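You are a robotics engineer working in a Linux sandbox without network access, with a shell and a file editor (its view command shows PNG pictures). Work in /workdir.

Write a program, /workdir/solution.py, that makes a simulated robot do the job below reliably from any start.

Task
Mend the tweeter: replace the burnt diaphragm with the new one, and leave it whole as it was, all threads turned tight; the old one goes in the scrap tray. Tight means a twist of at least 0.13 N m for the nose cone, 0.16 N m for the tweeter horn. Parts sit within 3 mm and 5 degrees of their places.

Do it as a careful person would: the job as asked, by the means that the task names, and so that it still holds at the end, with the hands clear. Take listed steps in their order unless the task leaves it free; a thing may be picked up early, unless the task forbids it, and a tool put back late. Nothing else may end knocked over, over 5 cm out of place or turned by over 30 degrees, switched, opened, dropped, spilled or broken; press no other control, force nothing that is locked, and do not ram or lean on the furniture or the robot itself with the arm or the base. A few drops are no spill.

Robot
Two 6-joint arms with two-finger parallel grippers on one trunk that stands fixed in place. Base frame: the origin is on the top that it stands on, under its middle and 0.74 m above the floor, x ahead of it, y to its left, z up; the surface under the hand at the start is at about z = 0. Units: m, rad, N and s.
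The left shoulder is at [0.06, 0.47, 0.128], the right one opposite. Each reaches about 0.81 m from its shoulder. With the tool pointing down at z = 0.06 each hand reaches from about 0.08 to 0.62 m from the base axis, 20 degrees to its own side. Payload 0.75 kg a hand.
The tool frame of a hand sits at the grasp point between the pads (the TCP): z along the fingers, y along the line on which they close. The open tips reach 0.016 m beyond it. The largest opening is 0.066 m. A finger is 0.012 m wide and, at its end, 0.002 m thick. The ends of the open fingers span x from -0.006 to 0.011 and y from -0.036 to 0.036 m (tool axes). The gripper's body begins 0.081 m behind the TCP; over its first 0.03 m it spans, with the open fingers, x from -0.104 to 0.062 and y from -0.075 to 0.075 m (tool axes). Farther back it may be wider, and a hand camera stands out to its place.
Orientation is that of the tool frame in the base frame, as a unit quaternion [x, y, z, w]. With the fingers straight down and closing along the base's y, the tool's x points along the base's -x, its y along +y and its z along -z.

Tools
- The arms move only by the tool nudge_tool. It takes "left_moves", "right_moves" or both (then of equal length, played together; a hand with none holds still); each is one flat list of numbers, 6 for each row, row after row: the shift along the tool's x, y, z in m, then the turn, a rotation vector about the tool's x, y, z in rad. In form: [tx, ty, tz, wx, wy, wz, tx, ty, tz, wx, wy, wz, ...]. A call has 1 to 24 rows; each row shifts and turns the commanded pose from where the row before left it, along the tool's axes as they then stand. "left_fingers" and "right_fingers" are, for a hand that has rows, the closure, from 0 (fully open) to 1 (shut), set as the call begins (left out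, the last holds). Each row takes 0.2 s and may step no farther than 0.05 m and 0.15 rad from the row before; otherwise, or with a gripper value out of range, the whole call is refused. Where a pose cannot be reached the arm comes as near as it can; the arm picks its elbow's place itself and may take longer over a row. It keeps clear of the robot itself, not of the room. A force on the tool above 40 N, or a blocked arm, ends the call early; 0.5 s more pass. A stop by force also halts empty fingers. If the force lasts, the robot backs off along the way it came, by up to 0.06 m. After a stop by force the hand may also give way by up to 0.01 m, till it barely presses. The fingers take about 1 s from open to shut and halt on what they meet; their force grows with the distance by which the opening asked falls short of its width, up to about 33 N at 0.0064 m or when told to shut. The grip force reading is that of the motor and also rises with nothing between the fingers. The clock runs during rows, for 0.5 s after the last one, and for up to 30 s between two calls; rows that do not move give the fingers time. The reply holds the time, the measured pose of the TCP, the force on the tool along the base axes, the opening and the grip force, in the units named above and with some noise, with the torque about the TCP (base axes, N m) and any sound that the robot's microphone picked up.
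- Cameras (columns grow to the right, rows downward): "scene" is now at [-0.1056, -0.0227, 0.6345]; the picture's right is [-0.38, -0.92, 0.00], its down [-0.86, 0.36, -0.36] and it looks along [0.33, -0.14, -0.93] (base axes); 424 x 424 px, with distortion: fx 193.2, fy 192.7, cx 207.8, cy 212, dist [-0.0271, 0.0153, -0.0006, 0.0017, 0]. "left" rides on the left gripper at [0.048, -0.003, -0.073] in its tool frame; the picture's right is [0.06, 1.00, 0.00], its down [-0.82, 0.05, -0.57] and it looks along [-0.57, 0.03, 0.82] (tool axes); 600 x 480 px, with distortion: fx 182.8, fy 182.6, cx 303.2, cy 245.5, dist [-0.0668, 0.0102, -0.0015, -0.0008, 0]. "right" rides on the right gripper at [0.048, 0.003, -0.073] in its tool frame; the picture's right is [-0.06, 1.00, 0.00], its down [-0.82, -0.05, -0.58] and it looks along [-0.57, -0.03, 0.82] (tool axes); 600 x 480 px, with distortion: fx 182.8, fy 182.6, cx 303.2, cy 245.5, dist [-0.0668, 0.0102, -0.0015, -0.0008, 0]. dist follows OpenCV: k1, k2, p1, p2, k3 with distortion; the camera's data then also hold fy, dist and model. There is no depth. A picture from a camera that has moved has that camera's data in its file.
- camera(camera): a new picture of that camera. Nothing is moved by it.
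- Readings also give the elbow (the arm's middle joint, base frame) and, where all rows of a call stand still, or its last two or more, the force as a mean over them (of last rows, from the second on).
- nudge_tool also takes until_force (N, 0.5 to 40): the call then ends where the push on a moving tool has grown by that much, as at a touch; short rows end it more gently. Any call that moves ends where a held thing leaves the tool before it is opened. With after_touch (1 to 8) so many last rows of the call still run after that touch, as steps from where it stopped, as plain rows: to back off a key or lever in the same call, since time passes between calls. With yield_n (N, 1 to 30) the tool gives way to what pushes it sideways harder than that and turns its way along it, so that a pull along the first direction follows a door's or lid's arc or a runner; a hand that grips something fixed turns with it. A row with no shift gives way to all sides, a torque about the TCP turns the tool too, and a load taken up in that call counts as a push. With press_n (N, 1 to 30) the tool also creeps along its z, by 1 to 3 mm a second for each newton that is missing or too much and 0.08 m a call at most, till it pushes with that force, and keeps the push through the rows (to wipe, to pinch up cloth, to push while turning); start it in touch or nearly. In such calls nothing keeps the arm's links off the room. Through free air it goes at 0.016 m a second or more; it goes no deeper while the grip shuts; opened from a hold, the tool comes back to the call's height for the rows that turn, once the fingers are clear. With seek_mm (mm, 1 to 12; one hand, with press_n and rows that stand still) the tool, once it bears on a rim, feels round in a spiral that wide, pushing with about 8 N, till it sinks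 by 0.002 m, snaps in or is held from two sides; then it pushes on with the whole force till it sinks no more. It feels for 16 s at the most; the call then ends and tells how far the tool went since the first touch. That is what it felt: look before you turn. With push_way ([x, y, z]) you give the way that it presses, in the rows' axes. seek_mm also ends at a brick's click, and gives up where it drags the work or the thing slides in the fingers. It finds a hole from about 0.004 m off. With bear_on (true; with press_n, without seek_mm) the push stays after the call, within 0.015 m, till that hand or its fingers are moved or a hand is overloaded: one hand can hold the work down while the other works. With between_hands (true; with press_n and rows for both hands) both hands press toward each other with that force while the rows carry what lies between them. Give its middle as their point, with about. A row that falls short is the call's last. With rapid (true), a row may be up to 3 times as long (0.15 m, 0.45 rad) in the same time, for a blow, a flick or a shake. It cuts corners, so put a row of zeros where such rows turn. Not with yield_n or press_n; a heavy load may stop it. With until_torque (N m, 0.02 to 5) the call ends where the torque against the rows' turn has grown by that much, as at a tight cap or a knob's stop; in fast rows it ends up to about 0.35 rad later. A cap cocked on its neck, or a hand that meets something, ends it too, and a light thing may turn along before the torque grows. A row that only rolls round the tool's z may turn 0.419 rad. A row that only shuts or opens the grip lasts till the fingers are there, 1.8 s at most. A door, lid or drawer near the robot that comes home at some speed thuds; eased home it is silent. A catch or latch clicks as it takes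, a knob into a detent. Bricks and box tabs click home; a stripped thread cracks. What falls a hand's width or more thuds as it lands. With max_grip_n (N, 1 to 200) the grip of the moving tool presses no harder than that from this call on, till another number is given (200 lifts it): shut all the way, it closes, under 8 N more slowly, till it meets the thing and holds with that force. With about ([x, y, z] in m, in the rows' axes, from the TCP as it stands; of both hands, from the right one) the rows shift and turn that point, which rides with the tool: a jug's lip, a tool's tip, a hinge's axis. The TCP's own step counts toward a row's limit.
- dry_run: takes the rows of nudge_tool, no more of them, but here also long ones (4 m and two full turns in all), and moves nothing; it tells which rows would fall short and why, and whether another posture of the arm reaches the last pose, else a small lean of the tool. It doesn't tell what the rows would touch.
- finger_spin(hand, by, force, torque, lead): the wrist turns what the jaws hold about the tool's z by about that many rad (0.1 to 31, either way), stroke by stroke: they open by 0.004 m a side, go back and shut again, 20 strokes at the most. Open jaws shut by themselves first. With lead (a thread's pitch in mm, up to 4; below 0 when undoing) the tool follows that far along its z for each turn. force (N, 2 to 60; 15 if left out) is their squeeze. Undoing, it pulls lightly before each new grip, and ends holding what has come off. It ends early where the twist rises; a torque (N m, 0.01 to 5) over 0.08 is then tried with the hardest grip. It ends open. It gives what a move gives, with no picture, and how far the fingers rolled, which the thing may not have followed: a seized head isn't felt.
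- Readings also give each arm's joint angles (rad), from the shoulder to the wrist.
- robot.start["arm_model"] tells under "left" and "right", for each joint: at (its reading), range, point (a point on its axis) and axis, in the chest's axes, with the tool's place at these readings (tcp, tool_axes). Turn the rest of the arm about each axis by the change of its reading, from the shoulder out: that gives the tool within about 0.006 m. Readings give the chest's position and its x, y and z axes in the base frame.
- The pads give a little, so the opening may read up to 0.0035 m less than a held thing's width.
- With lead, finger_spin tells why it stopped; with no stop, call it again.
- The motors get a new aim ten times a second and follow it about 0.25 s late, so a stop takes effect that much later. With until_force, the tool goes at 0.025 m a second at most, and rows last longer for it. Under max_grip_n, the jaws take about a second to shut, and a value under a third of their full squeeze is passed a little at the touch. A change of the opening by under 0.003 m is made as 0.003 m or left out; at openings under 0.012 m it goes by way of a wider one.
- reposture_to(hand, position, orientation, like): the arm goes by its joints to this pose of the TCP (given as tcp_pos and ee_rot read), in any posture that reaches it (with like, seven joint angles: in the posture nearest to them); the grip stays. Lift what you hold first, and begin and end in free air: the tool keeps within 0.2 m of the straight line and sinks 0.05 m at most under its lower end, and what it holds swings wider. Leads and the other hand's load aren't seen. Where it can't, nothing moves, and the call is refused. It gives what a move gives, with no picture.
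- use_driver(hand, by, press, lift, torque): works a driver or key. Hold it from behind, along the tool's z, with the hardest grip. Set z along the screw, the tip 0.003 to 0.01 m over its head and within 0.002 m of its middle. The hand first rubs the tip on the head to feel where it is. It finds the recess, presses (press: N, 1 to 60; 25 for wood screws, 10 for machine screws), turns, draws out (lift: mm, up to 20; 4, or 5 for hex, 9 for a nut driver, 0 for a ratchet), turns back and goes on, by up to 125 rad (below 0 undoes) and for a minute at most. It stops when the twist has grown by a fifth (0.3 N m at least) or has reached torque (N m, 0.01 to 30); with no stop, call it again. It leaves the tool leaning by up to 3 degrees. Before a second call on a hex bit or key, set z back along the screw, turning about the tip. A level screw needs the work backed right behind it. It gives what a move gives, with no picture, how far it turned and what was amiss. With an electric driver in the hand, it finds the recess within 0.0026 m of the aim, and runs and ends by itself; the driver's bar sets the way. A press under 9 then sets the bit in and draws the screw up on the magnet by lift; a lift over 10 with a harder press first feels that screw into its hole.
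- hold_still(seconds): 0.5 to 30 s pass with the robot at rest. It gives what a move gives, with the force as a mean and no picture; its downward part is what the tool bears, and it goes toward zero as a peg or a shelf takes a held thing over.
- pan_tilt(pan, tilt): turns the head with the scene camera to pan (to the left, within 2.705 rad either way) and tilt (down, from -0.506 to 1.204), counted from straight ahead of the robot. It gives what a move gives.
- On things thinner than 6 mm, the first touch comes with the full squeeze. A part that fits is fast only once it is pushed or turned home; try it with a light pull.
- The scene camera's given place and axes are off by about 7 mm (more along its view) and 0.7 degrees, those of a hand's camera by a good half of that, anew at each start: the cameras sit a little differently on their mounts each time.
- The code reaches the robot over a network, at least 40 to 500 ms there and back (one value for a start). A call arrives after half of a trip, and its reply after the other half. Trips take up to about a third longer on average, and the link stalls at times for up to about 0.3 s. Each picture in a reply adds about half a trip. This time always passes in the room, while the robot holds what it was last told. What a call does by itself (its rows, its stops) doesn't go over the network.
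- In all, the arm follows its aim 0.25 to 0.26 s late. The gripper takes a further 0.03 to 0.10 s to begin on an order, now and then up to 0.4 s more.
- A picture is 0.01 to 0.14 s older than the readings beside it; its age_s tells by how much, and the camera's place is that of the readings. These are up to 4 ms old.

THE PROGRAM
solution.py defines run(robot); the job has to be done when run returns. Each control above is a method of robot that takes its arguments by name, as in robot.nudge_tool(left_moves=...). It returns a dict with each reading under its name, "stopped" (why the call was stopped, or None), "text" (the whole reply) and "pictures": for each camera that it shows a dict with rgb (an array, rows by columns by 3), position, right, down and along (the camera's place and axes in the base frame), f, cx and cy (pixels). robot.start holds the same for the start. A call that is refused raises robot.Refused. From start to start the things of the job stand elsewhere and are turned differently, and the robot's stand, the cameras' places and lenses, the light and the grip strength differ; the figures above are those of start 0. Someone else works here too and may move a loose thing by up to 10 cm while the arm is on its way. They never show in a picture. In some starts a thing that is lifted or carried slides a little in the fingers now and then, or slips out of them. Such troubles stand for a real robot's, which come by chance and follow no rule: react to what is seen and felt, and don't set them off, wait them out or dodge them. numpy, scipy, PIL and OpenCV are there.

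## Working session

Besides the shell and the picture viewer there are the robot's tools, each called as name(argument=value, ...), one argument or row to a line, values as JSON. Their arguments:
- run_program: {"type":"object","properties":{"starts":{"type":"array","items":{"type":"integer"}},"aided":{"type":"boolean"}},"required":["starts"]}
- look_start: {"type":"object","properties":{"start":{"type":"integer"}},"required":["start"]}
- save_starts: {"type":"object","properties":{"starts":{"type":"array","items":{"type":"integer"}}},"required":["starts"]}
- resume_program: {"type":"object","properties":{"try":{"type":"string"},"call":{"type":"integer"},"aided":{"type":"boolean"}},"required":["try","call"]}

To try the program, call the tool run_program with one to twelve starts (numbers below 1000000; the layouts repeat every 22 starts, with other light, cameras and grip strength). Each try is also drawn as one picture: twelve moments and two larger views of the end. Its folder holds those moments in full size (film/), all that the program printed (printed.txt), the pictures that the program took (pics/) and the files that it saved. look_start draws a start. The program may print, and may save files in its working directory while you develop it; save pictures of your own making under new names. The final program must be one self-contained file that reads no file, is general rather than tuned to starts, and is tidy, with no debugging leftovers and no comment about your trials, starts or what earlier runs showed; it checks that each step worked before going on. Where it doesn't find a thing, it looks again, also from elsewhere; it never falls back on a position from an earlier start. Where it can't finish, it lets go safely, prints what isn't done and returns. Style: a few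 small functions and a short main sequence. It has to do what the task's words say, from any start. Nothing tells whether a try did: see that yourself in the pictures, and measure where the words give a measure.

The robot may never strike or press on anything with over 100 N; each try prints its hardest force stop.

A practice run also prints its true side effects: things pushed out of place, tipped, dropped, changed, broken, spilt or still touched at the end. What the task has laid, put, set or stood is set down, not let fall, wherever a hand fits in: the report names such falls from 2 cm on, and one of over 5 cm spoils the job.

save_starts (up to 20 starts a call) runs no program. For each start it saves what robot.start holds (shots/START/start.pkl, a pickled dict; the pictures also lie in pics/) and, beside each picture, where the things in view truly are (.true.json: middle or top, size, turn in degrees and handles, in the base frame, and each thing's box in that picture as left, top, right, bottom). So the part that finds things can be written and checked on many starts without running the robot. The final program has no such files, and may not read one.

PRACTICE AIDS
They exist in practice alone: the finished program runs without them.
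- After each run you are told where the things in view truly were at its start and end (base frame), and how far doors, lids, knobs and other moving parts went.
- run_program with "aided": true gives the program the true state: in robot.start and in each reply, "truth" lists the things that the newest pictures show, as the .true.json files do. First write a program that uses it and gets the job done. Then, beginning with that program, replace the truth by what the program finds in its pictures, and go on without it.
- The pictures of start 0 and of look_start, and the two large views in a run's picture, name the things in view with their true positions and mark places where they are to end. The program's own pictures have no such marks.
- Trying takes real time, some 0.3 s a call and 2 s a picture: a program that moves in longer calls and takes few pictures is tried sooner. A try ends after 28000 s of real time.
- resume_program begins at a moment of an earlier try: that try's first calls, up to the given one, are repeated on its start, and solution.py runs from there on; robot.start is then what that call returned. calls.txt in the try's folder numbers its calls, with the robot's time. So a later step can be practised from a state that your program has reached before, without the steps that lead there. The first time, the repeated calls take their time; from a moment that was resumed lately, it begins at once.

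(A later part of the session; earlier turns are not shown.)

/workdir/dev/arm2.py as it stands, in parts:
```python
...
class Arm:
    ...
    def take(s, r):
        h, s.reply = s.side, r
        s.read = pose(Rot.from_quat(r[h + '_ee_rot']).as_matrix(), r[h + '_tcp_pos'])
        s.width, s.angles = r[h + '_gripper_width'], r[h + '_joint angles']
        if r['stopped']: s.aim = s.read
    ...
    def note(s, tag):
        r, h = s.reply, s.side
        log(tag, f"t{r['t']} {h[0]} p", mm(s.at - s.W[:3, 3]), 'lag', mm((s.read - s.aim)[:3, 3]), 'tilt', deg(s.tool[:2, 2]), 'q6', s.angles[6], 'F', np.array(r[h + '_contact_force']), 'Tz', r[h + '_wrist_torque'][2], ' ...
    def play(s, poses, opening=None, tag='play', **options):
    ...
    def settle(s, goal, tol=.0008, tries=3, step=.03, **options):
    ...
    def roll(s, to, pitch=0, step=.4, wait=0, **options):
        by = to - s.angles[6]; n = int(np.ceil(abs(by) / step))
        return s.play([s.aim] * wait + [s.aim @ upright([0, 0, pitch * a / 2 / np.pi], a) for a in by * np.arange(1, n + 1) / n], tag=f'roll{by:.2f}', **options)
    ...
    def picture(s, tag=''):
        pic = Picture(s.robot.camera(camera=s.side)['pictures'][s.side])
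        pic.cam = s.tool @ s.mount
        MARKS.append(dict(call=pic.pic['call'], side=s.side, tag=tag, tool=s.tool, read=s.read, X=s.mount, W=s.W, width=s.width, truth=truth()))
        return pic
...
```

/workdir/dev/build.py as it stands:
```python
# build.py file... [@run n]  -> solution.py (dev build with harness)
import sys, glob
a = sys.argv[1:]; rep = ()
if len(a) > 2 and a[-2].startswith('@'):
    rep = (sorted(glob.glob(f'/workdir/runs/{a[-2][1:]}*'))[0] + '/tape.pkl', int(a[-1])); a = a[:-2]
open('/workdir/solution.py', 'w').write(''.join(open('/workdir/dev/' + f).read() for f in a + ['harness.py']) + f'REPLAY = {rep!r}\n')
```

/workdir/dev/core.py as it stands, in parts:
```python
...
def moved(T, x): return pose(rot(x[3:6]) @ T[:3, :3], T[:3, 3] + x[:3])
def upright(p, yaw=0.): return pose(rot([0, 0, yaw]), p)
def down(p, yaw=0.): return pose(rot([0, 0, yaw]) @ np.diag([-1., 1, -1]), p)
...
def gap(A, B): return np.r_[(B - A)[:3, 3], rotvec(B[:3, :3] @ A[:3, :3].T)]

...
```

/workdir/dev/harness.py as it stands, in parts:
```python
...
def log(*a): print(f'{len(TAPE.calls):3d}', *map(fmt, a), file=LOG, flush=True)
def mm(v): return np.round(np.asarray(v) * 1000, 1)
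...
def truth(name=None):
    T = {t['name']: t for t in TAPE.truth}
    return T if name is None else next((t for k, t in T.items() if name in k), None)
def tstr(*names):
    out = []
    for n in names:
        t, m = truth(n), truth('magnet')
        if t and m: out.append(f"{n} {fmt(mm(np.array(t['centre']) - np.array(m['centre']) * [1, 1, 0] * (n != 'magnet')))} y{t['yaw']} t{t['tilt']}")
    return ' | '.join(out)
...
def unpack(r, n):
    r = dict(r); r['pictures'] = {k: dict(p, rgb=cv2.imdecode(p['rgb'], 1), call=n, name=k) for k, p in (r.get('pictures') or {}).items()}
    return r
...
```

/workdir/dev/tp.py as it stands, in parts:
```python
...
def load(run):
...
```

```bash
cd /workdir; awk '$1>=240 && $1<=315' runs/017_start1/log.txt | cut -c1-230 | grep -v "^... go\|settle" | head -130; cat runs/017_start1/printed.txt | tail -30
```

```text
240 LOOK on stud q 0.86 76 err [4.6 0.6 -1.6] [-0.9 -0.1 0.8] change [0.3 0.2 0.1] [-0.1 0.1 0.1] at [-1.9 0.2 88.1]
241 roll4.42 t481.4 r p [1.1 -3.1 87.6] lag [2.8 -3.8 -0] tilt [-0.3 -0.6] q6 2.838 F [-0.6 -4.9 2.2] Tz 0.1 w 18.5 32.6  
241 magnet [161 -55 37] y-88.0 t0 | cone [0 0 85] y126.0 t0
242 roll-5.69 t486.0 r p [-0.5 -0.5 87.9] lag [1.2 -1.2 0.3] tilt [-0 0.1] q6 -2.827 F [-0.5 -2.1 -1.6] Tz -0.07 w 35.6 0.1  
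243 LOOK stroke q 0.82 78 err [4.5 1.8 -1.4] [-1.3 -0.4 1.3] change [-0.1 1.2 0.2] [-0.4 -0.3 0.5] at [-0.6 0.7 88.1]
243 magnet [161 -55 37] y-88.0 t0 | cone [0 0 85] y126.0 t0
244 grip t487.6 r p [0.3 0.5 88.4] lag [2.1 -1.4 0.6] tilt [0.3 -0.6] q6 -2.831 F [0.6 -0.6 0.8] Tz -0.08 w 18.2 33  
245 roll5.68 t491.3 r p [0.7 0.2 87.5] lag [2.5 -1.7 0.6] tilt [0.3 -0.5] q6 2.822 F [0 -1.6 0.9] Tz 0.11 w 18.2 33.1  
245 magnet [161 -56 37] y-88.0 t0 | cone [0 0 84] y162.0 t0
246 roll-5.67 t495.9 r p [0.3 2 87.3] lag [2.1 0.1 0.4] tilt [0.4 0] q6 -2.826 F [-0.5 -2.9 -0.7] Tz -0.07 w 36.3 0.2  
247 LOOK stroke q 0.82 74 err [4.1 2.1 -1.4] [-1.4 -0.6 1.4] change [-0.4 0.3 0] [-0.1 -0.1 0.1] at [-0.1 2.3 87.3]
247 magnet [161 -56 37] y-88.0 t0 | cone [0 0 84] y162.0 t0
248 grip t497.5 r p [1.3 2.7 87.4] lag [3.5 0.5 0.5] tilt [0.7 -0.1] q6 -2.827 F [1.4 3.2 0.7] Tz -0.08 w 18.5 32.6  
249 roll5.68 t501.2 r p [-0 2.9 86.4] lag [2.2 0.7 0.4] tilt [0.6 -0] q6 2.831 F [1.3 2.6 1.7] Tz 0.05 w 18.5 32.9  
249 magnet [161 -56 37] y-88.0 t0 | cone [0 0 83] y-161.0 t0
250 roll-5.68 t505.7 r p [-0.8 3.3 86.3] lag [1.4 1.1 0.3] tilt [0.5 0] q6 -2.826 F [1.3 1.7 1.2] Tz -0.08 w 35.6 0.1  
251 LOOK stroke q 0.81 70 err [4.2 2 -1.6] [-1.2 -0.5 1.5] change [0.2 -0 -0.2] [0.2 0.1 0.1] at [-0.7 3.2 86.1]
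251 magnet [161 -56 37] y-88.0 t0 | cone [0 0 83] y-162.0 t0
252 grip t507.3 r p [0.7 1.9 86] lag [2.8 -0.2 0.2] tilt [0.5 -0.1] q6 -2.829 F [0.4 -3.2 -0.2] Tz -0.07 w 18.8 33.1  
253 roll5.68 t511.0 r p [0.1 1.7 85.3] lag [2.2 -0.4 0.4] tilt [0.6 -0.1] q6 2.822 F [1 -4.1 -0.5] Tz 0.08 w 18.8 33.1  
253 magnet [161 -56 37] y-88.0 t0 | cone [0 0 83] y-125.0 t0
254 roll-5.67 t515.6 r p [-0.2 2.7 85.2] lag [1.9 0.6 0.3] tilt [0.5 0.1] q6 -2.819 F [-0.7 -3.1 0.4] Tz 0 w 36 0  
255 LOOK stroke q 0.79 73 err [4.2 1.9 -1.6] [-1.3 -0.5 1.6] change [-0 -0.2 0] [-0.1 -0 0.1] at [-0.2 2.6 85.2]
255 magnet [161 -56 37] y-88.0 t0 | cone [0 0 83] y-125.0 t0
256 grip t517.2 r p [0.7 2.1 85.2] lag [2.8 0.1 0.3] tilt [0.6 -0.1] q6 -2.826 F [0.4 -1.5 1.1] Tz -0.09 w 18.8 32.8  
257 roll4.33 t524.1 r p [-0.2 1.8 84.5] lag [1.9 -0.2 0.3] tilt [0.4 -0.1] q6 1.482 F [1 0.6 4] Tz 0.12 w 18.8 32.7  
257 magnet [162 -55 37] y-87.0 t0 | cone [-1 -1 83] y-125.0 t0
258 creep t525.6 r p [-0.2 1.8 84.4] lag [1.9 -0.2 0.2] tilt [0.5 -0.1] q6 1.58 F [0.8 0 4.3] Tz 0.16 w 18.8 32.6  
258 lag -16.2 magnet [162 -55 37] y-87.0 t0 | cone [-1 -1 83] y-125.0 t0
259 creep t527.0 r p [-0.2 1.9 84.4] lag [1.9 -0.1 0.2] tilt [0.4 -0] q6 1.611 F [2.3 3.5 5.8] Tz 0.12 w 18.8 33  
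259 lag -14 magnet [162 -55 37] y-87.0 t0 | cone [-1 -1 83] y-125.0 t0
260 creep t528.5 r p [-0.2 2 84.4] lag [1.9 -0 0.2] tilt [0.5 -0.1] q6 1.71 F [0.5 -4.4 0] Tz 0.16 w 18.8 33.4  
260 lag -16.6 magnet [162 -55 37] y-87.0 t0 | cone [-1 -1 83] y-125.0 t0
261 creep t529.8 r p [-0.2 2 84.4] lag [1.9 -0 0.2] tilt [0.5 -0.1] q6 1.745 F [0.3 -1.8 0.1] Tz 0.09 w 18.8 33.5  
261 lag -10.1 magnet [162 -55 37] y-87.0 t0 | cone [-1 -1 83] y-125.0 t0
262 creep t531.3 r p [-0.1 2.1 84.4] lag [2 0.1 0.2] tilt [0.4 0] q6 1.838 F [1.3 -0.6 0.2] Tz 0.1 w 18.8 33.4  
262 lag -17.5 magnet [162 -55 37] y-87.0 t0 | cone [-1 -1 83] y-125.0 t0
263 creep t532.8 r p [-0.1 2.2 84.4] lag [2 0.2 0.2] tilt [0.4 -0.1] q6 1.939 F [0.9 -3.7 0] Tz 0.14 w 18.8 33  
263 lag -15.5 magnet [162 -55 37] y-87.0 t0 | cone [-1 -1 83] y-125.0 t0
264 creep t534.3 r p [-0 2.3 84.4] lag [2.1 0.3 0.2] tilt [0.4 -0] q6 2.051 F [-0.6 -1.2 1] Tz 0.11 w 18.8 32.9  
264 lag -3.6 magnet [162 -55 37] y-87.0 t0 | cone [-1 -1 83] y-125.0 t0
265 creep t535.8 r p [0.1 2.3 84.4] lag [2.2 0.3 0.2] tilt [0.5 -0.2] q6 2.143 F [0 -3.6 -0.3] Tz 0.12 w 18.8 32.6  
265 lag -12.9 magnet [162 -55 37] y-87.0 t0 | cone [-1 -1 83] y-125.0 t0
266 creep t537.4 r p [0.2 2.3 84.4] lag [2.3 0.3 0.2] tilt [0.4 -0.1] q6 2.246 F [0.8 -4.2 -0.3] Tz 0.1 w 18.8 32.6  
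266 lag -9.1 magnet [162 -55 37] y-87.0 t0 | cone [-1 -1 83] y-125.0 t0
267 creep t538.9 r p [0.3 2.3 84.4] lag [2.4 0.3 0.2] tilt [0.4 -0] q6 2.34 F [1.2 -2.4 0.7] Tz 0.1 w 18.8 32.9  
267 lag -14.2 magnet [162 -55 37] y-87.0 t0 | cone [-1 -1 83] y-125.0 t0
268 creep t540.4 r p [0.4 2.4 84.4] lag [2.5 0.4 0.2] tilt [0.4 -0] q6 2.44 F [1.3 -3 0] Tz 0.14 w 18.8 33  
268 lag -14.7 magnet [162 -55 37] y-87.0 t0 | cone [-1 -1 83] y-125.0 t0
269 creep t541.9 r p [0.5 2.4 84.4] lag [2.6 0.4 0.2] tilt [0.4 -0.1] q6 2.55 F [-0.3 -2.6 -0.1] Tz 0.06 w 18.8 32.8  
269 lag -4.8 magnet [162 -55 37] y-87.0 t0 | cone [-1 -1 83] y-125.0 t0
270 creep t543.4 r p [0.6 2.5 84.4] lag [2.7 0.5 0.2] tilt [0.5 0] q6 2.641 F [0.8 -1.8 0.9] Tz 0.12 w 18.8 32.7  
270 lag -16 magnet [162 -55 37] y-87.0 t0 | cone [-1 -1 83] y-125.0 t0
271 creep t544.9 r p [0.7 2.5 84.4] lag [2.8 0.5 0.2] tilt [0.4 -0.1] q6 2.74 F [0.4 -1.9 0.5] Tz 0.13 w 18.8 32.9  
271 lag -16.3 magnet [162 -55 37] y-87.0 t0 | cone [-1 -1 83] y-125.0 t0
272 creep t546.4 r p [0.9 2.6 84.3] lag [3 0.6 0.1] tilt [0.5 -0.1] q6 2.838 F [0.5 -1.5 0.8] Tz 0.1 w 18.8 32.9  
272 lag -17.2 magnet [162 -55 37] y-87.0 t0 | cone [-1 -1 83] y-125.0 t0
273 roll-3.84 t549.9 r p [-0.2 3 83.7] lag [1.9 1 -0.5] tilt [0.3 0] q6 -0.983 F [0.9 1.9 0.3] Tz -0.02 w 36 0  
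274 grip t551.2 r p [-0.2 2.4 83.6] lag [1.9 0.4 -0.6] tilt [0.2 -0.1] q6 -0.988 F [0 0.2 0.5] Tz -0.05 w 18.8 33.4  
275 creep t552.8 r p [-0.1 2.5 83.5] lag [2 0.5 -0.7] tilt [0.4 -0.1] q6 -0.888 F [0.7 -1.6 -0.9] Tz 0.11 w 18.8 32.8  
275 lag -6.4 magnet [162 -55 37] y-87.0 t0 | cone [-1 -1 83] y-125.0 t0
276 creep t554.3 r p [-0 2.5 83.5] lag [2.1 0.5 -0.7] tilt [0.4 -0] q6 -0.798 F [0.4 -1.5 0.1] Tz 0.11 w 18.8 32.9  
276 lag -16.1 magnet [162 -55 37] y-87.0 t0 | cone [-1 -1 83] y-125.0 t0
277 creep t555.8 r p [0.1 2.6 83.5] lag [2.2 0.6 -0.7] tilt [0.4 -0] q6 -0.688 F [0.4 -1.4 0.6] Tz 0.07 w 18.8 32.8  
277 lag -6.6 magnet [162 -55 37] y-87.0 t0 | cone [-1 -1 83] y-125.0 t0
278 creep t557.2 r p [0.2 2.7 83.5] lag [2.3 0.7 -0.7] tilt [0.4 0] q6 -0.599 F [0.4 -1 0] Tz 0.15 w 18.8 32.9  
278 lag -15.6 magnet [162 -55 37] y-87.0 t0 | cone [-1 -1 83] y-125.0 t0
279 creep t558.7 r p [0.3 2.7 83.5] lag [2.4 0.7 -0.7] tilt [0.3 -0.1] q6 -0.564 F [-0.3 -1.9 0] Tz 0.08 w 18.8 32.7  
279 lag -11.2 magnet [162 -55 37] y-87.0 t0 | cone [-1 -1 83] y-125.0 t0
280 creep t560.2 r p [0.3 2.6 83.6] lag [2.4 0.6 -0.6] tilt [0.4 -0.1] q6 -0.459 F [0.9 -2.3 -0.5] Tz 0.1 w 18.8 32.4  
280 lag -6.8 magnet [162 -55 37] y-87.0 t0 | cone [-1 -1 83] y-125.0 t0
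281 creep t561.7 r p [0.4 2.7 83.6] lag [2.5 0.7 -0.6] tilt [0.5 -0.1] q6 -0.372 F [0.4 -1 -0.6] Tz 0.1 w 18.8 33  
281 lag -20.2 magnet [162 -55 37] y-87.0 t0 | cone [-1 -1 83] y-125.0 t0
282 creep t563.2 r p [0.6 2.7 83.6] lag [2.7 0.7 -0.6] tilt [0.4 -0.1] q6 -0.274 F [0.3 -1.5 0.2] Tz 0.11 w 18.8 32.8  
282 lag -19.7 magnet [162 -55 37] y-87.0 t0 | cone [-1 -1 83] y-125.0 t0
283 creep t564.7 r p [0.7 2.7 83.6] lag [2.8 0.7 -0.6] tilt [0.4 -0.1] q6 -0.159 F [-0.1 -2 -0.7] Tz 0.09 w 18.8 32.5  
283 lag -5.1 magnet [162 -55 37] y-87.0 t0 | cone [-1 -1 83] y-125.0 t0
284 creep t566.2 r p [1.2 2.6 83.4] lag [3.3 0.6 -0.8] tilt [0.5 -0.1] q6 -0.066 F [1.1 -1.2 0.1] Tz 0.1 w 18.8 32.6  
284 lag -14.4 magnet [162 -55 37] y-87.0 t0 | cone [-1 -1 83] y-125.0 t0
285 creep t567.7 r p [1.3 2.5 83.3] lag [3.4 0.5 -0.9] tilt [0.5 -0.1] q6 0.031 F [0.5 -1.8 0] Tz 0.12 w 18.8 33  
285 lag -14.8 magnet [162 -55 37] y-87.0 t0 | cone [-1 -1 83] y-125.0 t0
286 creep t569.2 r p [1.4 2.5 83.3] lag [3.5 0.5 -0.9] tilt [0.5 -0.1] q6 0.129 F [0.5 -1.8 0.2] Tz 0.16 w 18.8 32.2  
286 lag -17.6 magnet [162 -55 37] y-87.0 t0 | cone [-1 -1 83] y-125.0 t0
287 creep t570.5 r p [1.5 2.5 83.3] lag [3.6 0.5 -0.9] tilt [0.5 -0] q6 0.155 F [2.1 2.1 4.3] Tz 0.11 w 18.8 32.9  
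287 lag -19.9 magnet [162 -55 37] y-87.0 t0 | cone [-1 -1 83] y-125.0 t0
288 creep t572.0 r p [1.6 2.4 83.3] lag [3.7 0.4 -0.9] tilt [0.4 -0.1] q6 0.262 F [0.7 -1.6 0.7] Tz 0.12 w 18.8 33.2  
288 lag -12.8 magnet [162 -55 37] y-87.0 t0 | cone [-1 -1 83] y-125.0 t0
289 creep t573.5 r p [1.7 2.4 83.3] lag [3.8 0.4 -0.9] tilt [0.4 -0.2] q6 0.363 F [1.7 -1.7 -0.5] Tz 0.12 w 18.8 32.9  
289 lag -12.5 magnet [162 -55 37] y-87.0 t0 | cone [-1 -1 83] y-125.0 t0
290 creep t575.0 r p [1.5 2.3 83.1] lag [3.6 0.3 -1.1] tilt [0.4 -0] q6 0.463 F [2.3 2.8 4.3] Tz 0.14 w 18.8 33.3  
290 lag -12.3 magnet [162 -55 37] y-87.0 t0 | cone [-1 -1 83] y-125.0 t0
291 creep t576.5 r p [1.6 2.2 83.1] lag [3.7 0.2 -1.1] tilt [0.5 -0.2] q6 0.557 F [0.2 -1 0.4] Tz 0.12 w 18.8 33  
291 lag -18.2 magnet [162 -55 37] y-87.0 t0 | cone [-1 -1 83] y-125.0 t0
292 creep t578.0 r p [1.7 2.1 83.1] lag [3.8 0.1 -1.1] tilt [0.5 -0.2] q6 0.658 F [1.8 3.1 4.2] Tz 0.14 w 18.8 33  
292 lag -17.6 magnet [162 -55 37] y-87.0 t0 | cone [-1 -1 83] y-125.0 t0
293 creep t579.5 r p [1.8 2 83.1] lag [3.9 -0 -1.1] tilt [0.5 -0.1] q6 0.761 F [2.2 3.5 2.9] Tz 0.12 w 18.8 33  
293 lag -14.5 magnet [162 -55 37] y-87.0 t0 | cone [-1 -1 83] y-125.0 t0
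294 creep t581.0 r p [1.8 1.9 83.1] lag [3.9 -0.1 -1.1] tilt [0.5 -0.1] q6 0.862 F [1.6 3 4.7] Tz 0.16 w 18.8 33.1  
294 lag -13.1 magnet [162 -55 37] y-87.0 t0 | cone [-1 -1 83] y-125.0 t0
295 creep t582.4 r p [1.9 1.8 83.1] lag [4 -0.2 -1.1] tilt [0.5 -0.2] q6 0.885 F [2 1.8 3.7] Tz 0.18 w 18.8 33  
295 lag -20.8 magnet [162 -55 37] y-87.0 t0 | cone [-1 -1 83] y-125.0 t0
296 creep t583.6 r p [1.9 1.8 83] lag [4 -0.2 -1.2] tilt [0.5 -0.1] q6 0.916 F [1.4 -2.9 0.1] Tz 0.13 w 18.8 33  
296 lag -17.8 magnet [162 -55 37] y-87.0 t0 | cone [-1 -1 83] y-125.0 t0
297 creep t585.2 r p [1.9 1.7 83] lag [4 -0.3 -1.2] tilt [0.5 -0.1] q6 1.014 F [1.9 3.3 2.4] Tz 0.16 w 18.8 33.3  
297 lag -20.1 magnet [162 -55 37] y-87.0 t0 | cone [-1 -1 83] y-125.0 t0
298 creep t586.5 r p [1.9 1.6 83] lag [4 -0.4 -1.2] tilt [0.5 -0.1] q6 1.045 F [2.9 2.4 2.5] Tz 0.14 w 18.8 33  
298 lag -19.9 magnet [162 -55 37] y-87.0 t0 | cone [-1 -1 83] y-125.0 t0
299 creep t588.0 r p [1.9 1.5 83] lag [4 -0.5 -1.2] tilt [0.6 -0.1] q6 1.141 F [1.8 3.3 3.6] Tz 0.2 w 18.8 33.1  
299 lag -21.2 magnet [162 -55 37] y-87.0 t0 | cone [-1 -1 83] y-125.0 t0
300 creep t589.5 r p [1.9 1.5 82.9] lag [4 -0.5 -1.3] tilt [0.5 -0.1] q6 1.173 F [1.1 -1 2.3] Tz 0.18 w 18.8 32.7  
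300 lag -21.1 magnet [162 -55 37] y-87.0 t0 | cone [-1 -1 83] y-125.0 t0
301 creep t590.8 r p [1.9 1.4 82.9] lag [4 -0.6 -1.3] tilt [0.5 -0.1] q6 1.204 F [2.1 0 2.3] Tz 0.25 w 18.8 33.2  
301 lag -21.1 magnet [162 -55 37] y-87.0 t0 | cone [-1 -1 83] y-125.0 t0
302 creep t592.0 r p [1.9 1.4 82.9] lag [4 -0.6 -1.3] tilt [0.5 -0.1] q6 1.236 F [1.2 -0.1 3.4] Tz 0.19 w 18.8 33.5  
302 lag -19 magnet [162 -55 37] y-87.0 t0 | cone [-1 -1 83] y-125.0 t0
303 creep t593.3 r p [1.9 1.3 82.8] lag [4 -0.7 -1.4] tilt [0.5 -0.1] q6 1.267 F [1.4 -0.8 3.1] Tz 0.17 w 18.8 33.3  
303 lag -15 magnet [162 -55 37] y-87.0 t0 | cone [-1 -1 83] y-125.0 t0
304 creep t594.6 r p [1.9 1.3 82.8] lag [4 -0.7 -1.4] tilt [0.6 -0] q6 1.297 F [1.4 0 3.2] Tz 0.19 w 18.5 32.9  
304 lag -17 magnet [162 -55 37] y-87.0 t0 | cone [-1 -1 83] y-125.0 t0
305 creep t595.9 r p [1.9 1.3 82.8] lag [4 -0.7 -1.4] tilt [0.5 -0.1] q6 1.328 F [1.6 -0.6 2.8] Tz 0.18 w 18.5 33.2  
305 lag -15 magnet [162 -55 37] y-87.0 t0 | cone [-1 -1 83] y-125.0 t0
306 creep t597.2 r p [1.9 1.2 82.8] lag [4 -0.8 -1.4] tilt [0.5 -0.1] q6 1.36 F [1.1 -0.3 2.4] Tz 0.2 w 18.5 32.8  
306 lag -15 magnet [162 -55 37] y-87.0 t0 | cone [-1 -1 83] y-125.0 t0
307 creep t598.5 r p [1.9 1.2 82.8] lag [4 -0.8 -1.4] tilt [0.5 -0] q6 1.386 F [1.7 -0.1 3.1] Tz 0.18 w 18.2 33.3  
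307 lag -17 magnet [162 -55 37] y-87.0 t0 | cone [-1 -1 83] y-125.0 t0
308 creep t599.9 r p [1.8 1.2 82.7] lag [3.9 -0.8 -1.5] tilt [0.5 -0.1] q6 1.421 F [1.7 0.7 3.1] Tz 0.12 w 18.2 32.7  
308 lag -14.9 magnet [162 -55 37] y-87.0 t0 | cone [-1 -1 83] y-125.0 t0
309 creep t601.5 r p [1.6 1.2 82.9] lag [3.7 -0.8 -1.3] tilt [0.5 -0.1] q6 1.522 F [2.2 0.3 2.2] Tz 0.15 w 17.8 32.2  
309 lag -12.6 magnet [162 -55 37] y-87.0 t0 | cone [-1 -1 83] y-125.0 t0
310 release t603.4 r p [0.1 1.9 82.9] lag [2.2 -0.1 -1.3] tilt [0.2 0] q6 1.525 F [-0.5 -2.2 -0.3] Tz 0.05 w 35.6 0  
```

```bash
cd /workdir; ls runs/017_start1 runs/017_start1/film; cat runs/017_start1/printed.txt | tail; grep "cone" runs/011_start1/log.txt | cut -c1-150 | head -20; grep "horn" runs/011_start1/log.txt | cut -c1-150 | head -12; python3 - <<E
import pickle
for s in range(0,6):
    st=pickle.load(open(f'shots/{s}/start.pkl','rb'))
    import json,glob
    t=json.load(open(glob.glob(f'shots/{s}/pics/*scene.true.json')[0]))
    if s==1: print(t)
E
```

```text
runs/017_start1:
calls.txt
film
film.png
log.txt
marks.pkl
pics
printed.txt
solution.py
tape.pkl

runs/017_start1/film:
00_375s.png
01_395s.png
02_440s.png
03_465s.png
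04_491s.png
05_524s.png
06_582s.png
07_615s.png
08_647s.png
09_683s.png
10_759s.png
11_794s.png
 54 magnet [162 -53 37] y-87.0 t0 | cone [0 0 83] y-123.0 t0
 58 magnet [162 -54 37] y-87.0 t0 | cone [0 0 84] y-157.0 t0
 62 magnet [162 -54 37] y-87.0 t0 | cone [0 0 85] y168.0 t0
 66 magnet [162 -54 37] y-87.0 t0 | cone [0 0 86] y133.0 t0
 72 magnet [162 -55 37] y-87.0 t0 | cone [0 1 86] y96.0 t0
 75 magnet [162 -55 37] y-87.0 t0 | cone [0 0 93] y96.0 t0
 76 magnet [162 -55 37] y-87.0 t0 | cone [0 0 107] y96.0 t0
 83 cone [208 -383 26] y-143.0 t2
 84 cone [212 -384 16] y-143.0 t0
 85 cone [212 -384 16] y-143.0 t0
 12 magnet [163 -52 37] y-88.0 t0 | horn [0 0 69] y-132.0 t0
 16 magnet [163 -52 37] y-88.0 t0 | horn [0 0 70] y-167.0 t0
 20 magnet [163 -52 37] y-88.0 t0 | horn [0 0 71] y158.0 t0
 24 magnet [163 -52 37] y-87.0 t0 | horn [0 -1 72] y123.0 t1
 27 magnet [163 -52 37] y-87.0 t0 | horn [1 -2 79] y123.0 t1
 28 magnet [163 -52 37] y-87.0 t0 | horn [-2 -1 89] y123.0 t0
 29 magnet [163 -52 37] y-87.0 t0 | horn [-1 0 101] y123.0 t1
 30 magnet [163 -52 37] y-87.0 t0 | horn [-1 -2 114] y123.0 t1
 31 magnet [163 -52 37] y-87.0 t0 | horn [-1 -2 126] y123.0 t1
 32 magnet [163 -52 37] y-87.0 t0 | horn [0 0 138] y123.0 t1
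 39 horn [211 -479 30] y-116.0 t3
 40 horn [214 -485 27] y-116.0 t0
{'time_s': 0.0, 'things': [{'name': 'tweeter magnet', 'centre': [0.163, -0.052, 0.037], 'size': [0.16, 0.125, 0.074], 'yaw': -88.0, 'tilt': 0, 'foot_top_z': [0.0, 0.074], 'box': [176, 198, 223, 238]}, {'name': 'new diaphragm', 'centre': [0.089, 0.118, 0.016], 'size': [0.04, 0.04, 0.015], 'yaw': 59.0, 'tilt': 0, 'foot_top_z': [0.008, 0.023], 'box': [152, 241, 165, 252]}, {'name': 'brass bush', 'centre': [0.163, -0.052, 0.06], 'size': [0.016, 0.016, 0.011], 'yaw': -88.0, 'tilt': 0, 'foot_top_z': [0.055, 0.066]}, {'name': 'nose cone', 'centre': [0.163, -0.052, 0.082], 'size': [0.02, 0.02, 0.032], 'yaw': -88.0, 'tilt': 0, 'foot_top_z': [0.066, 0.098], 'box': [195, 206, 200, 214]}, {'name': 'tweeter horn', 'centre': [0.163, -0.052, 0.067], 'size': [0.056, 0.056, 0.054], 'yaw': -88.0, 'tilt': 0, 'foot_top_z': [0.04, 0.094], 'box': [190, 201, 206, 221]}, {'name': 'burnt diaphragm', 'centre': [0.163, -0.052, 0.047], 'size': [0.04, 0.04, 0.015], 'yaw': -88.0, 'tilt': 0, 'foot_top_z': [0.04, 0.055]}, {'name': 'scrap', 'top': [0.18, -0.279, 0.004], 'size': [0.124, 0.094], 'yaw': -121.0}, {'name': 'tweeter leaflet', 'centre': [0.393, -0.022, 0.133], 'size': [0.42, 0.193, 0.265], 'yaw': -83.0, 'tilt': 0, 'foot_top_z': [0.0, 0.265], 'box': [102, 97, 232, 207]}, {'name': 'peg board', 'centre': [0.171, 0.165, 0.008], 'size': [0.2, 0.16, 0.015], 'yaw': -94.0, 'tilt': 0, 'foot_top_z': [0.0, 0.015], 'box': [118, 206, 172, 255]}, {'name': 'scrap tray', 'centre': [0.18, -0.279, 0.014], 'size': [0.13, 0.1, 0.028], 'yaw': -121.0, 'tilt': 0, 'foot_top_z': [0.0, 0.028], 'box': [233, 185, 270, 214]}, {'name': 'blue t-shirt', 'centre': [0.367, 0.428, 0.044], 'corners': [[0.22, 0.493, 0.007], [0.267, 0.344, 0.002], [0.443, 0.365, 0.061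], [0.438, 0.518, 0.003]], 'top_z': 0.144, 'own_corners': [[0.359, 0.522, 0.003], [0.386, 0.418, 0.002], [0.239, 0.509, 0.012], [0.427, 0.497, 0.001]], 'lies_open': 0.12, 'neck': [0.336, 0.318, 0.005], 'box': [47, 169, 104, 239]}]}
```

```bash
cd /workdir; awk '$1>=36 && $1<=80' runs/011_start1/log.txt | grep -v "LOOK\| go \|settle" | cut -c1-200; awk '$1>=6 && $1<=14' runs/011_start1/log.txt | cut -c1-200; grep -h -i "spin" runs/00*/log.txt runs/00*/printed.txt | cut -c1-600 | head
```

```text
 39 horn [211 -479 30] y-116.0 t3
 40 glide t82.2 r p [217.2 -487.4 40.3] lag [1.9 -0.3 2.7] tilt [-0.1 0.2] q6 -0.216 F [2.8 -0.6 2.8] Tz 0.05 w 55.8 12.6  
 40 horn [214 -485 27] y-116.0 t0
 41 release t83.9 r p [217.5 -487.4 39.3] lag [2.2 -0.3 1.7] tilt [0.3 -0] q6 -0.215 F [4.2 -1 -0.2] Tz 0 w 65.7 0.1  
 41 horn [214 -485 27] y-116.0 t0
 48 roll1.51 t93.4 r p [3.5 -3.2 151.6] lag [3.5 -3.2 -8.4] tilt [1.2 -1.6] q6 2.843 F [-1.3 -6.2 -1.6] Tz 0.04 w 41.6 0.2  
 53 grip t102.9 r p [-0.1 1.5 84.3] lag [-0.6 0.8 -0.4] tilt [0.2 0.4] q6 2.84 F [1.6 5.5 1.5] Tz 0.05 w 19.1 22.5  
 54 roll-5.69 t106.6 r p [0.2 1 84.9] lag [-0.3 0.3 -0.7] tilt [0.1 0.3] q6 -2.838 F [0.8 4 -3.2] Tz -0.1 w 19.1 22.1  
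 54 magnet [162 -53 37] y-87.0 t0 | cone [0 0 83] y-123.0 t0
 55 roll5.69 t112.0 r p [0.3 -0 84.9] lag [-0.2 -0.7 -0.7] tilt [0.1 0.1] q6 2.824 F [0.2 1.1 -1.4] Tz 0.07 w 36 0.1  
 57 grip t113.8 r p [0.1 0.4 85.2] lag [-0.5 -0.6 -0.6] tilt [0.2 -0] q6 2.836 F [0 -0.8 0.6] Tz -0.02 w 19.1 21.8  
 58 roll-5.69 t117.5 r p [-0.2 -0.5 86.1] lag [-0.8 -1.5 -0.6] tilt [-0.1 -0.2] q6 -2.838 F [-0.4 -1.8 -2.3] Tz -0.11 w 18.8 22  
 58 magnet [162 -54 37] y-87.0 t0 | cone [0 0 84] y-157.0 t0
 59 roll5.69 t122.0 r p [0.1 0.3 86.6] lag [-0.5 -0.7 -0.1] tilt [0.1 0] q6 2.827 F [1.1 2.6 -0.9] Tz 0.06 w 36 0  
 61 grip t123.8 r p [-0.2 1 86.6] lag [-0.7 -0.9 -0] tilt [-0.1 -0.1] q6 2.834 F [-0.7 -2 0.4] Tz -0.02 w 18.5 23  
 62 roll-5.68 t127.5 r p [-0.2 1.1 87.5] lag [-0.7 -0.7 -0] tilt [-0 -0.2] q6 -2.833 F [0.6 3.1 0.8] Tz -0.11 w 18.5 22.4  
 62 magnet [162 -54 37] y-87.0 t0 | cone [0 0 85] y168.0 t0
 63 roll5.68 t132.0 r p [0.1 0.9 87.9] lag [-0.4 -0.9 0.4] tilt [0.2 -0] q6 2.829 F [0.8 0.7 -0.6] Tz 0.06 w 36.6 0  
 65 grip t134.0 r p [-0.1 1.1 87.8] lag [-0.8 -0.5 0.5] tilt [0.2 -0] q6 2.84 F [0 -1.1 0.4] Tz 0.09 w 18.5 22.8  
 66 roll-5.69 t137.9 r p [0.2 1 88.5] lag [-0.5 -0.6 0.3] tilt [0.2 -0] q6 -2.841 F [-1.2 0.3 -5.1] Tz -0.06 w 18.5 22.8  
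 66 magnet [162 -54 37] y-87.0 t0 | cone [0 0 86] y133.0 t0
 67 roll5.69 t142.4 r p [0.3 1 88.9] lag [-0.4 -0.6 0.7] tilt [0.3 -0.1] q6 2.834 F [1.1 2.1 -0.1] Tz 0.03 w 35.6 0  
 71 grip t151.6 r p [0.4 -0.1 86.7] lag [1.3 0.1 0.1] tilt [0 0.1] q6 2.826 F [0.6 -0.6 -0.9] Tz 0.05 w 18.8 22.2  
 72 roll-5.68 t155.3 r p [-0.8 -0.7 87.3] lag [0.1 -0.5 -0.2] tilt [-0 -0.3] q6 -2.833 F [0.9 0.9 -0.9] Tz -0.05 w 18.8 22.2  
 72 magnet [162 -55 37] y-87.0 t0 | cone [0 1 86] y96.0 t0
 74 glide t157.1 r p [0.1 -0.1 94.2] lag [-0.3 -1.8 -6.6] tilt [-0.2 -0.6] q6 -2.836 F [0.7 0.7 -3.4] Tz -0.02 w 18.8 22.3  
 75 magnet [162 -55 37] y-87.0 t0 | cone [0 0 93] y96.0 t0
 76 glide t159.2 r p [0.1 -0.3 108.5] lag [-0.2 -2.2 -6.8] tilt [-0 -0.3] q6 -2.836 F [0.2 0.3 -3.7] Tz 0.07 w 18.8 21.9  
 76 magnet [162 -55 37] y-87.0 t0 | cone [0 0 107] y96.0 t0
 79 roll4.17 t163.2 r p [0.5 0.7 108.4] lag [0.4 0.4 1.8] tilt [0.1 0.1] q6 1.321 F [-0.5 -0.4 0.8] Tz 0.09 w 18.8 22.6  
  6 roll1.52 t13.2 r p [3.5 -2.2 156.9] lag [-0.2 0.7 -0.2] tilt [1.2 -1.9] q6 2.845 F [1.7 6.5 1.6] Tz 0.07 w 66 0.1  
  7 settle t16.9 r p [0.5 -0.7 111.7] lag [0.5 -0.7 -0.3] tilt [0.4 -0.1] q6 2.841 F [1 0.8 -0.4] Tz 0.04 w 66 0  
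  8 LOOK above q 0.93 69 err [1.5 -1.9 -1.5] [-1.1 -0.7 1.6] change [-0.4 0.5 -0.8] [-0.3 -0.2 -0.1] at [0.1 -0.2 110.9]
  9 settle t20.9 r p [-0.4 0.2 82.4] lag [-0.4 0.2 0.4] tilt [-0 0] q6 2.834 F [-0.3 -1.2 -0.5] Tz 0.01 w 66 0.1  
 10 LOOK round q 0.81 62 err [1.4 -1.6 -1.6] [-1.2 -0.6 1.7] change [-0.1 0.3 -0.1] [-0.1 0.1 0.1] at [-0.5 0.5 82.3]
 11 grip t22.7 r p [0 0.9 82.3] lag [0.5 0.4 0] tilt [-0.2 0] q6 2.833 F [0.5 3.3 0.6] Tz 0.02 w 55.8 13.3  
 12 roll-5.68 t26.4 r p [-0.2 0.8 82.8] lag [0.3 0.3 -0.9] tilt [-0.4 0.1] q6 -2.841 F [0.8 2.5 0.4] Tz -0.11 w 54.8 13.6  
 12 magnet [163 -52 37] y-88.0 t0 | horn [0 0 69] y-132.0 t0
 13 roll5.69 t31.0 r p [-0.6 1.3 83.1] lag [-0.1 0.8 -0.6] tilt [-0.3 0.2] q6 2.827 F [0.5 2.8 -0.9] Tz 0.08 w 65.7 0.1  
 14 LOOK stroke q 0.82 62 err [2 -1.9 -1.7] [-1.1 -0.5 1.3] change [0.5 -0.3 -0] [0 0.1 -0.4] at [-0 1 83]
#spin{'by': -6.28, 'lead': -1.5, 'force': 20} t95.1 r p [-0.5  3.3 71.8] lag [0. 0. 0.] tilt [ 0.9 -0.7] yaw -106 F [0.9, 0.6, 0.1] Tz 0.0 w 66.0 0.0 
#spin{'by': -6.28, 'lead': -1.5, 'force': 20} t146.7 r p [ 0.4  3.9 71.7] lag [0. 0. 0.] tilt [ 1.7 -0.7] yaw 80 F [0.8, 1.2, 0.1] Tz 0.01 w 65.7 0.0 
#spin{'by': -6.28, 'lead': -1.5, 'force': 20} t201.8 r p [-1.6  1.7 60.4] lag [0. 0. 0.] tilt [ 1.7 -0.5] yaw 120 F [-0.1, 1.6, 0.1] Tz 0.06 w 66.0 0.1 
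#spin{'by': -6.28, 'lead': -1.5, 'force': 20} t274.3 r p [-1.5 -0.8 56.4] lag [0. 0. 0.] tilt [ 2.3 -1.2] yaw -142 F [0.3, 1.9, 0.1] Tz 0.04 w 66.0 0.0 
#spin{'by': -6.28, 'lead': -1.5, 'force': 20} t321.1 r p [-0.7  1.2 67.7] lag [0. 0. 0.] tilt [ 2.6 -1.5] yaw -143 F [0.3, 4.0, 0.4] Tz 0.03 w 66.0 0.0 
#spin{'by': -6.28, 'lead': -1.5, 'force': 20} t354.7 r p [ 0.6  2.5 70.2] lag [0. 0. 0.] tilt [ 3.  -1.7] yaw -145 F [0.6, 1.9, -0.3] Tz 0.02 w 65.7 0.1 
```

```bash
cd /workdir; python3 - <<E
import pickle,numpy as np
first,calls=pickle.load(open('runs/017_start1/tape.pkl','rb'))
last=None
for i,(n,kw,r) in enumerate(calls):
    if i<236: continue
    T={t['name']:t for t in r.get('truth',[])}
    if 'nose cone' in T:
        s=(T['nose cone']['yaw'],T['nose cone']['centre'],T.get('tweeter magnet',{}).get('yaw'))
        if s!=last: print(i+1,n,s)
        last=s
    if 'sound' in r.get('text','') : print(i+1,[l for l in r['text'].split('\n') if 'sound' in l])
print(calls[256][2]['text']); print(calls[256][2].keys())
E
python3 dev/tp.py 017
```

```text
237 nudge_tool (21.0, [0.161, -0.056, 0.094], -87.0)
239 nudge_tool (20.0, [0.162, -0.055, 0.086], -87.0)
241 nudge_tool (126.0, [0.161, -0.055, 0.085], -88.0)
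245 nudge_tool (162.0, [0.161, -0.056, 0.084], -88.0)
249 nudge_tool (-161.0, [0.161, -0.056, 0.083], -88.0)
250 nudge_tool (-162.0, [0.161, -0.056, 0.083], -88.0)
253 nudge_tool (-125.0, [0.161, -0.056, 0.083], -88.0)
325 camera (146.0, [0.162, -0.055, 0.082], -87.0)
338 nudge_tool (143.0, [0.16, -0.048, 0.082], -90.0)
343 nudge_tool (143.0, [0.16, -0.049, 0.082], -90.0)
347 nudge_tool (154.0, [0.184, -0.058, 0.082], -79.0)
352 nudge_tool (154.0, [0.183, -0.058, 0.082], -79.0)
353 nudge_tool (150.0, [0.196, -0.046, 0.082], -83.0)
355 nudge_tool (150.0, [0.197, -0.045, 0.082], -83.0)
t: 524.1
left_tcp_pos: [0.2471, 0.2875, 0.1994]
left_ee_rot: [0.021, 0.999, 0.001, 0.05]
left_contact_force: [0.5, -0.4, 0.3]
left_wrist_torque: [-0.01, 0.0, 0.0]
left_gripper_width: 0.0564
left_gripper_force: 0.2
left_joint angles: [0.829, -0.361, 0.0, 2.039, -0.073, 1.4, 0.798]
left_elbow: [0.026, 0.5071, 0.4298]
right_tcp_pos: [0.1586, -0.0521, 0.0861]
right_ee_rot: [0.074, 0.997, 0.01, -0.001]
right_contact_force: [1.0, 0.6, 4.0]
right_wrist_torque: [-0.37, 0.02, 0.12]
right_gripper_width: 0.0188
right_gripper_force: 32.7
right_joint angles: [1.337, 0.304, 0.0, 1.644, 0.007, 1.175, 1.482]
right_elbow: [0.0941, -0.327, 0.396]
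right joints allow a turn about the tool's z of: [1.571, -4.538]
chest position: [0.0002, -0.0001, 0.128]
chest axes: [[1.0, 0.0, 0.0], [0.0, 1.0, 0.0], [0.0, 0.0, 1.0]]
head pan, tilt: [-0.269, 1.152]
dict_keys(['stopped', 'text', 't', 'left_tcp_pos', 'left_ee_rot', 'left_contact_force', 'left_wrist_torque', 'left_gripper_width', 'left_gripper_force', 'left_joint angles', 'left_elbow', 'right_tcp_pos', 'right_ee_rot', 'right_contact_force', 'right_wrist_torque', 'right_gripper_width', 'right_gripper_force', 'right_joint angles', 'right_elbow', "right joints allow a turn about the tool's z of", 'chest position', 'chest axes', 'head pan, tilt', 'truth', 'pictures'])
[(3, 'mount'), (5, ''), (8, 'above'), (10, 'round'), (14, 'stroke'), (18, 'stroke'), (22, 'stroke'), (25, 'turned'), (27, 'pulled'), (34, 'lifted'), (36, 'carry'), (39, 'hover'), (42, 'released'), (44, 'parked'), (46, 'high'), (50, 'above'), (52, 'round'), (56, 'stroke'), (60, 'stroke'), (64, 'stroke'), (68, 'stroke'), (73, 'turned'), (75, 'pulled'), (78, 'lifted'), (80, 'carry'), (83, 'hover'), (86, 'released'), (88, 'parked'), (90, 'high'), (93, 'above'), (95, 'round'), (97, 'round'), (99, 'held'), (103, 'lifted'), (105, 'carry'), (108, 'hover'), (111, 'released'), (113, 'parked'), (115, 'high'), (118, 'above'), (120, 'round'), (124, 'round'), (126, 'held'), (132, 'lifted'), (134, 'carry'), (137, 'hover'), (140, 'released'), (142, 'parked'), (144, 'high'), (147, 'bare'), (149, 'bare side'), (152, 'mount'), (154, ''), (156, ''), (158, 'disc'), (160, 'disc'), (163, 'round'), (165, 'held'), (168, 'corner'), (175, 'corner'), (179, 'round'), (181, 'held'), (183, 'lifted'), (186, 'hover'), (190, 'hover'), (192, 'touch'), (194, 'wiggled'), (198, 'seated'), (201, 'left'), (204, 'repick'), (208, 'round'), (210, 'held'),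 (214, 'hover'), (216, 'hover'), (220, 'seated'), (223, 'left'), (226, 'repick'), (229, 'round'), (231, 'held'), (236, 'hover'), (238, 'hover'), (240, 'on stud'), (243, 'stroke'), (247, 'stroke'), (251, 'stroke'), (255, 'stroke'), (315, 'repick'), (319, 'round'), (321, 'held'), (325, 'hover'), (327, 'hover'), (330, 'rolled'), (334, 'low'), (337, 'on collar'), (340, 'stroke'), (344, 'stroke'), (348, 'stroke'), (408, '')]
```

```bash
cd /workdir; cat > dev/e12.py <<'E'
def run(robot):
    import pickle
    first = unpack(pickle.load(open('/workdir/runs/017_start1/tape.pkl', 'rb'))[0], 0)
    now = robot.start; robot.start = first
    A = Arm(robot, 'right'); A.take(now); A.aim = moved(A.read, np.r_[-.0035, -.0005, .0009, 0, 0, 0]) @ upright([0, 0, 0], .015)
    A.error = np.r_[.0042, .0019, -.0016, np.radians([-1.3, -.5, 1.6])]
    W = A.W = upright([.163, -.052, 0], np.radians(-88)); c = W[:3, 3]
    A.picture()
    def creep(n, step):
        for i in range(n):
            if not A.play([A.aim @ upright([0, 0, 0], step)] * 5, tag='x'): pass
            t, m = truth('cone'), truth('magnet')
            log('CREEP q6', A.angles[6], 'lag', mm(gap(A.read, A.aim)[5]), 'Tz', A.reply['right_wrist_torque'][2], 'w', mm(A.width), 'rel', (t['yaw'] - m['yaw']) % 360, 'hand-cone', round((np.degrees(A.yaw) - t['yaw']) % 360, 1), 'p', mm(A.at - t['centre']))
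    creep(4, .12); creep(20, .08)
    A.picture('slipped')
    A.roll(-1, wait=3, opening=.036)
    A.settle(down(c + [-.001, -.002, .075], A.yaw), tries=2); A.picture('low')
    A.play([A.aim] * 2, 0, max_grip_n=200); A.picture('low grip')
    creep(14, .08)
    A.roll(-1, wait=3, opening=.036)
    r = robot.finger_spin(hand='right', by=2, force=30, torque=.3, lead=1); A.take(r); A.aim = A.read; A.note('spin'); log(tstr('magnet', 'cone'))
    A.settle(down(c + [-.001, -.002, .075], A.yaw), tries=1)
    A.play([A.aim] * 2, 0, max_grip_n=200)
    creep(16, -.06)
E
python3 dev/build.py core.py arm2.py e12.py
```

```text
(no output)
```

resume_program(
  try="runs/017_start1",
  call=286,
  aided=true,
)

```text
start 1: the program ran to its end; ended at 724 s after 66 calls; force stops 0; side effects: tw bullet is still touched; picture: runs/018_start1/film.png
truly, at the start (base frame, m): tweeter magnet middle [0.163, -0.052, 0.037], turned -88.0 degrees; new diaphragm middle [0.089, 0.118, 0.016], turned 59.0 degrees; brass bush middle [0.163, -0.052, 0.06], turned -88.0 degrees; nose cone middle [0.163, -0.052, 0.082], turned -88.0 degrees; tweeter horn middle [0.163, -0.052, 0.067], turned -88.0 degrees; burnt diaphragm middle [0.163, -0.052, 0.047], turned -88.0 degrees; scrap top [0.18, -0.279, 0.004], turned -121.0 degrees; tweeter leaflet middle [0.393, -0.022, 0.133], turned -83.0 degrees; peg board middle [0.171, 0.165, 0.008], turned -94.0 degrees; scrap tray middle [0.18, -0.279, 0.014], turned -121.0 degrees; blue t-shirt middle [0.367, 0.428, 0.044], its own corners (two of the hem, then the upper outer ends) [[0.359, 0.522, 0.003], [0.386, 0.418, 0.002], [0.239, 0.509, 0.012], [0.427, 0.497, 0.001]], the middle of its top edge [0.336, 0.318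, 0.005], 12% lying open
truly, at the end (base frame, m): tweeter magnet middle [0.165, -0.054, 0.037], turned -88.0 degrees; new diaphragm middle [0.165, -0.054, 0.047], turned 53.0 degrees; brass bush middle [0.165, -0.054, 0.06], turned -91.0 degrees; nose cone middle [0.165, -0.054, 0.082], turned 132.0 degrees; burnt diaphragm middle [0.177, -0.28, 0.012], turned -81.0 degrees; scrap top [0.18, -0.279, 0.004], turned -121.0 degrees; scrap tray middle [0.18, -0.279, 0.014], turned -121.0 degrees; tweeter leaflet middle [0.393, -0.022, 0.133], turned -83.0 degrees; peg board middle [0.171, 0.165, 0.008], turned -94.0 degrees; blue t-shirt middle [0.367, 0.428, 0.044], its own corners (two of the hem, then the upper outer ends) [[0.359, 0.522, 0.003], [0.386, 0.418, 0.002], [0.239, 0.509, 0.012], [0.427, 0.497, 0.001]], the middle of its top edge [0.336, 0.318, 0.005], 12% lying open
```

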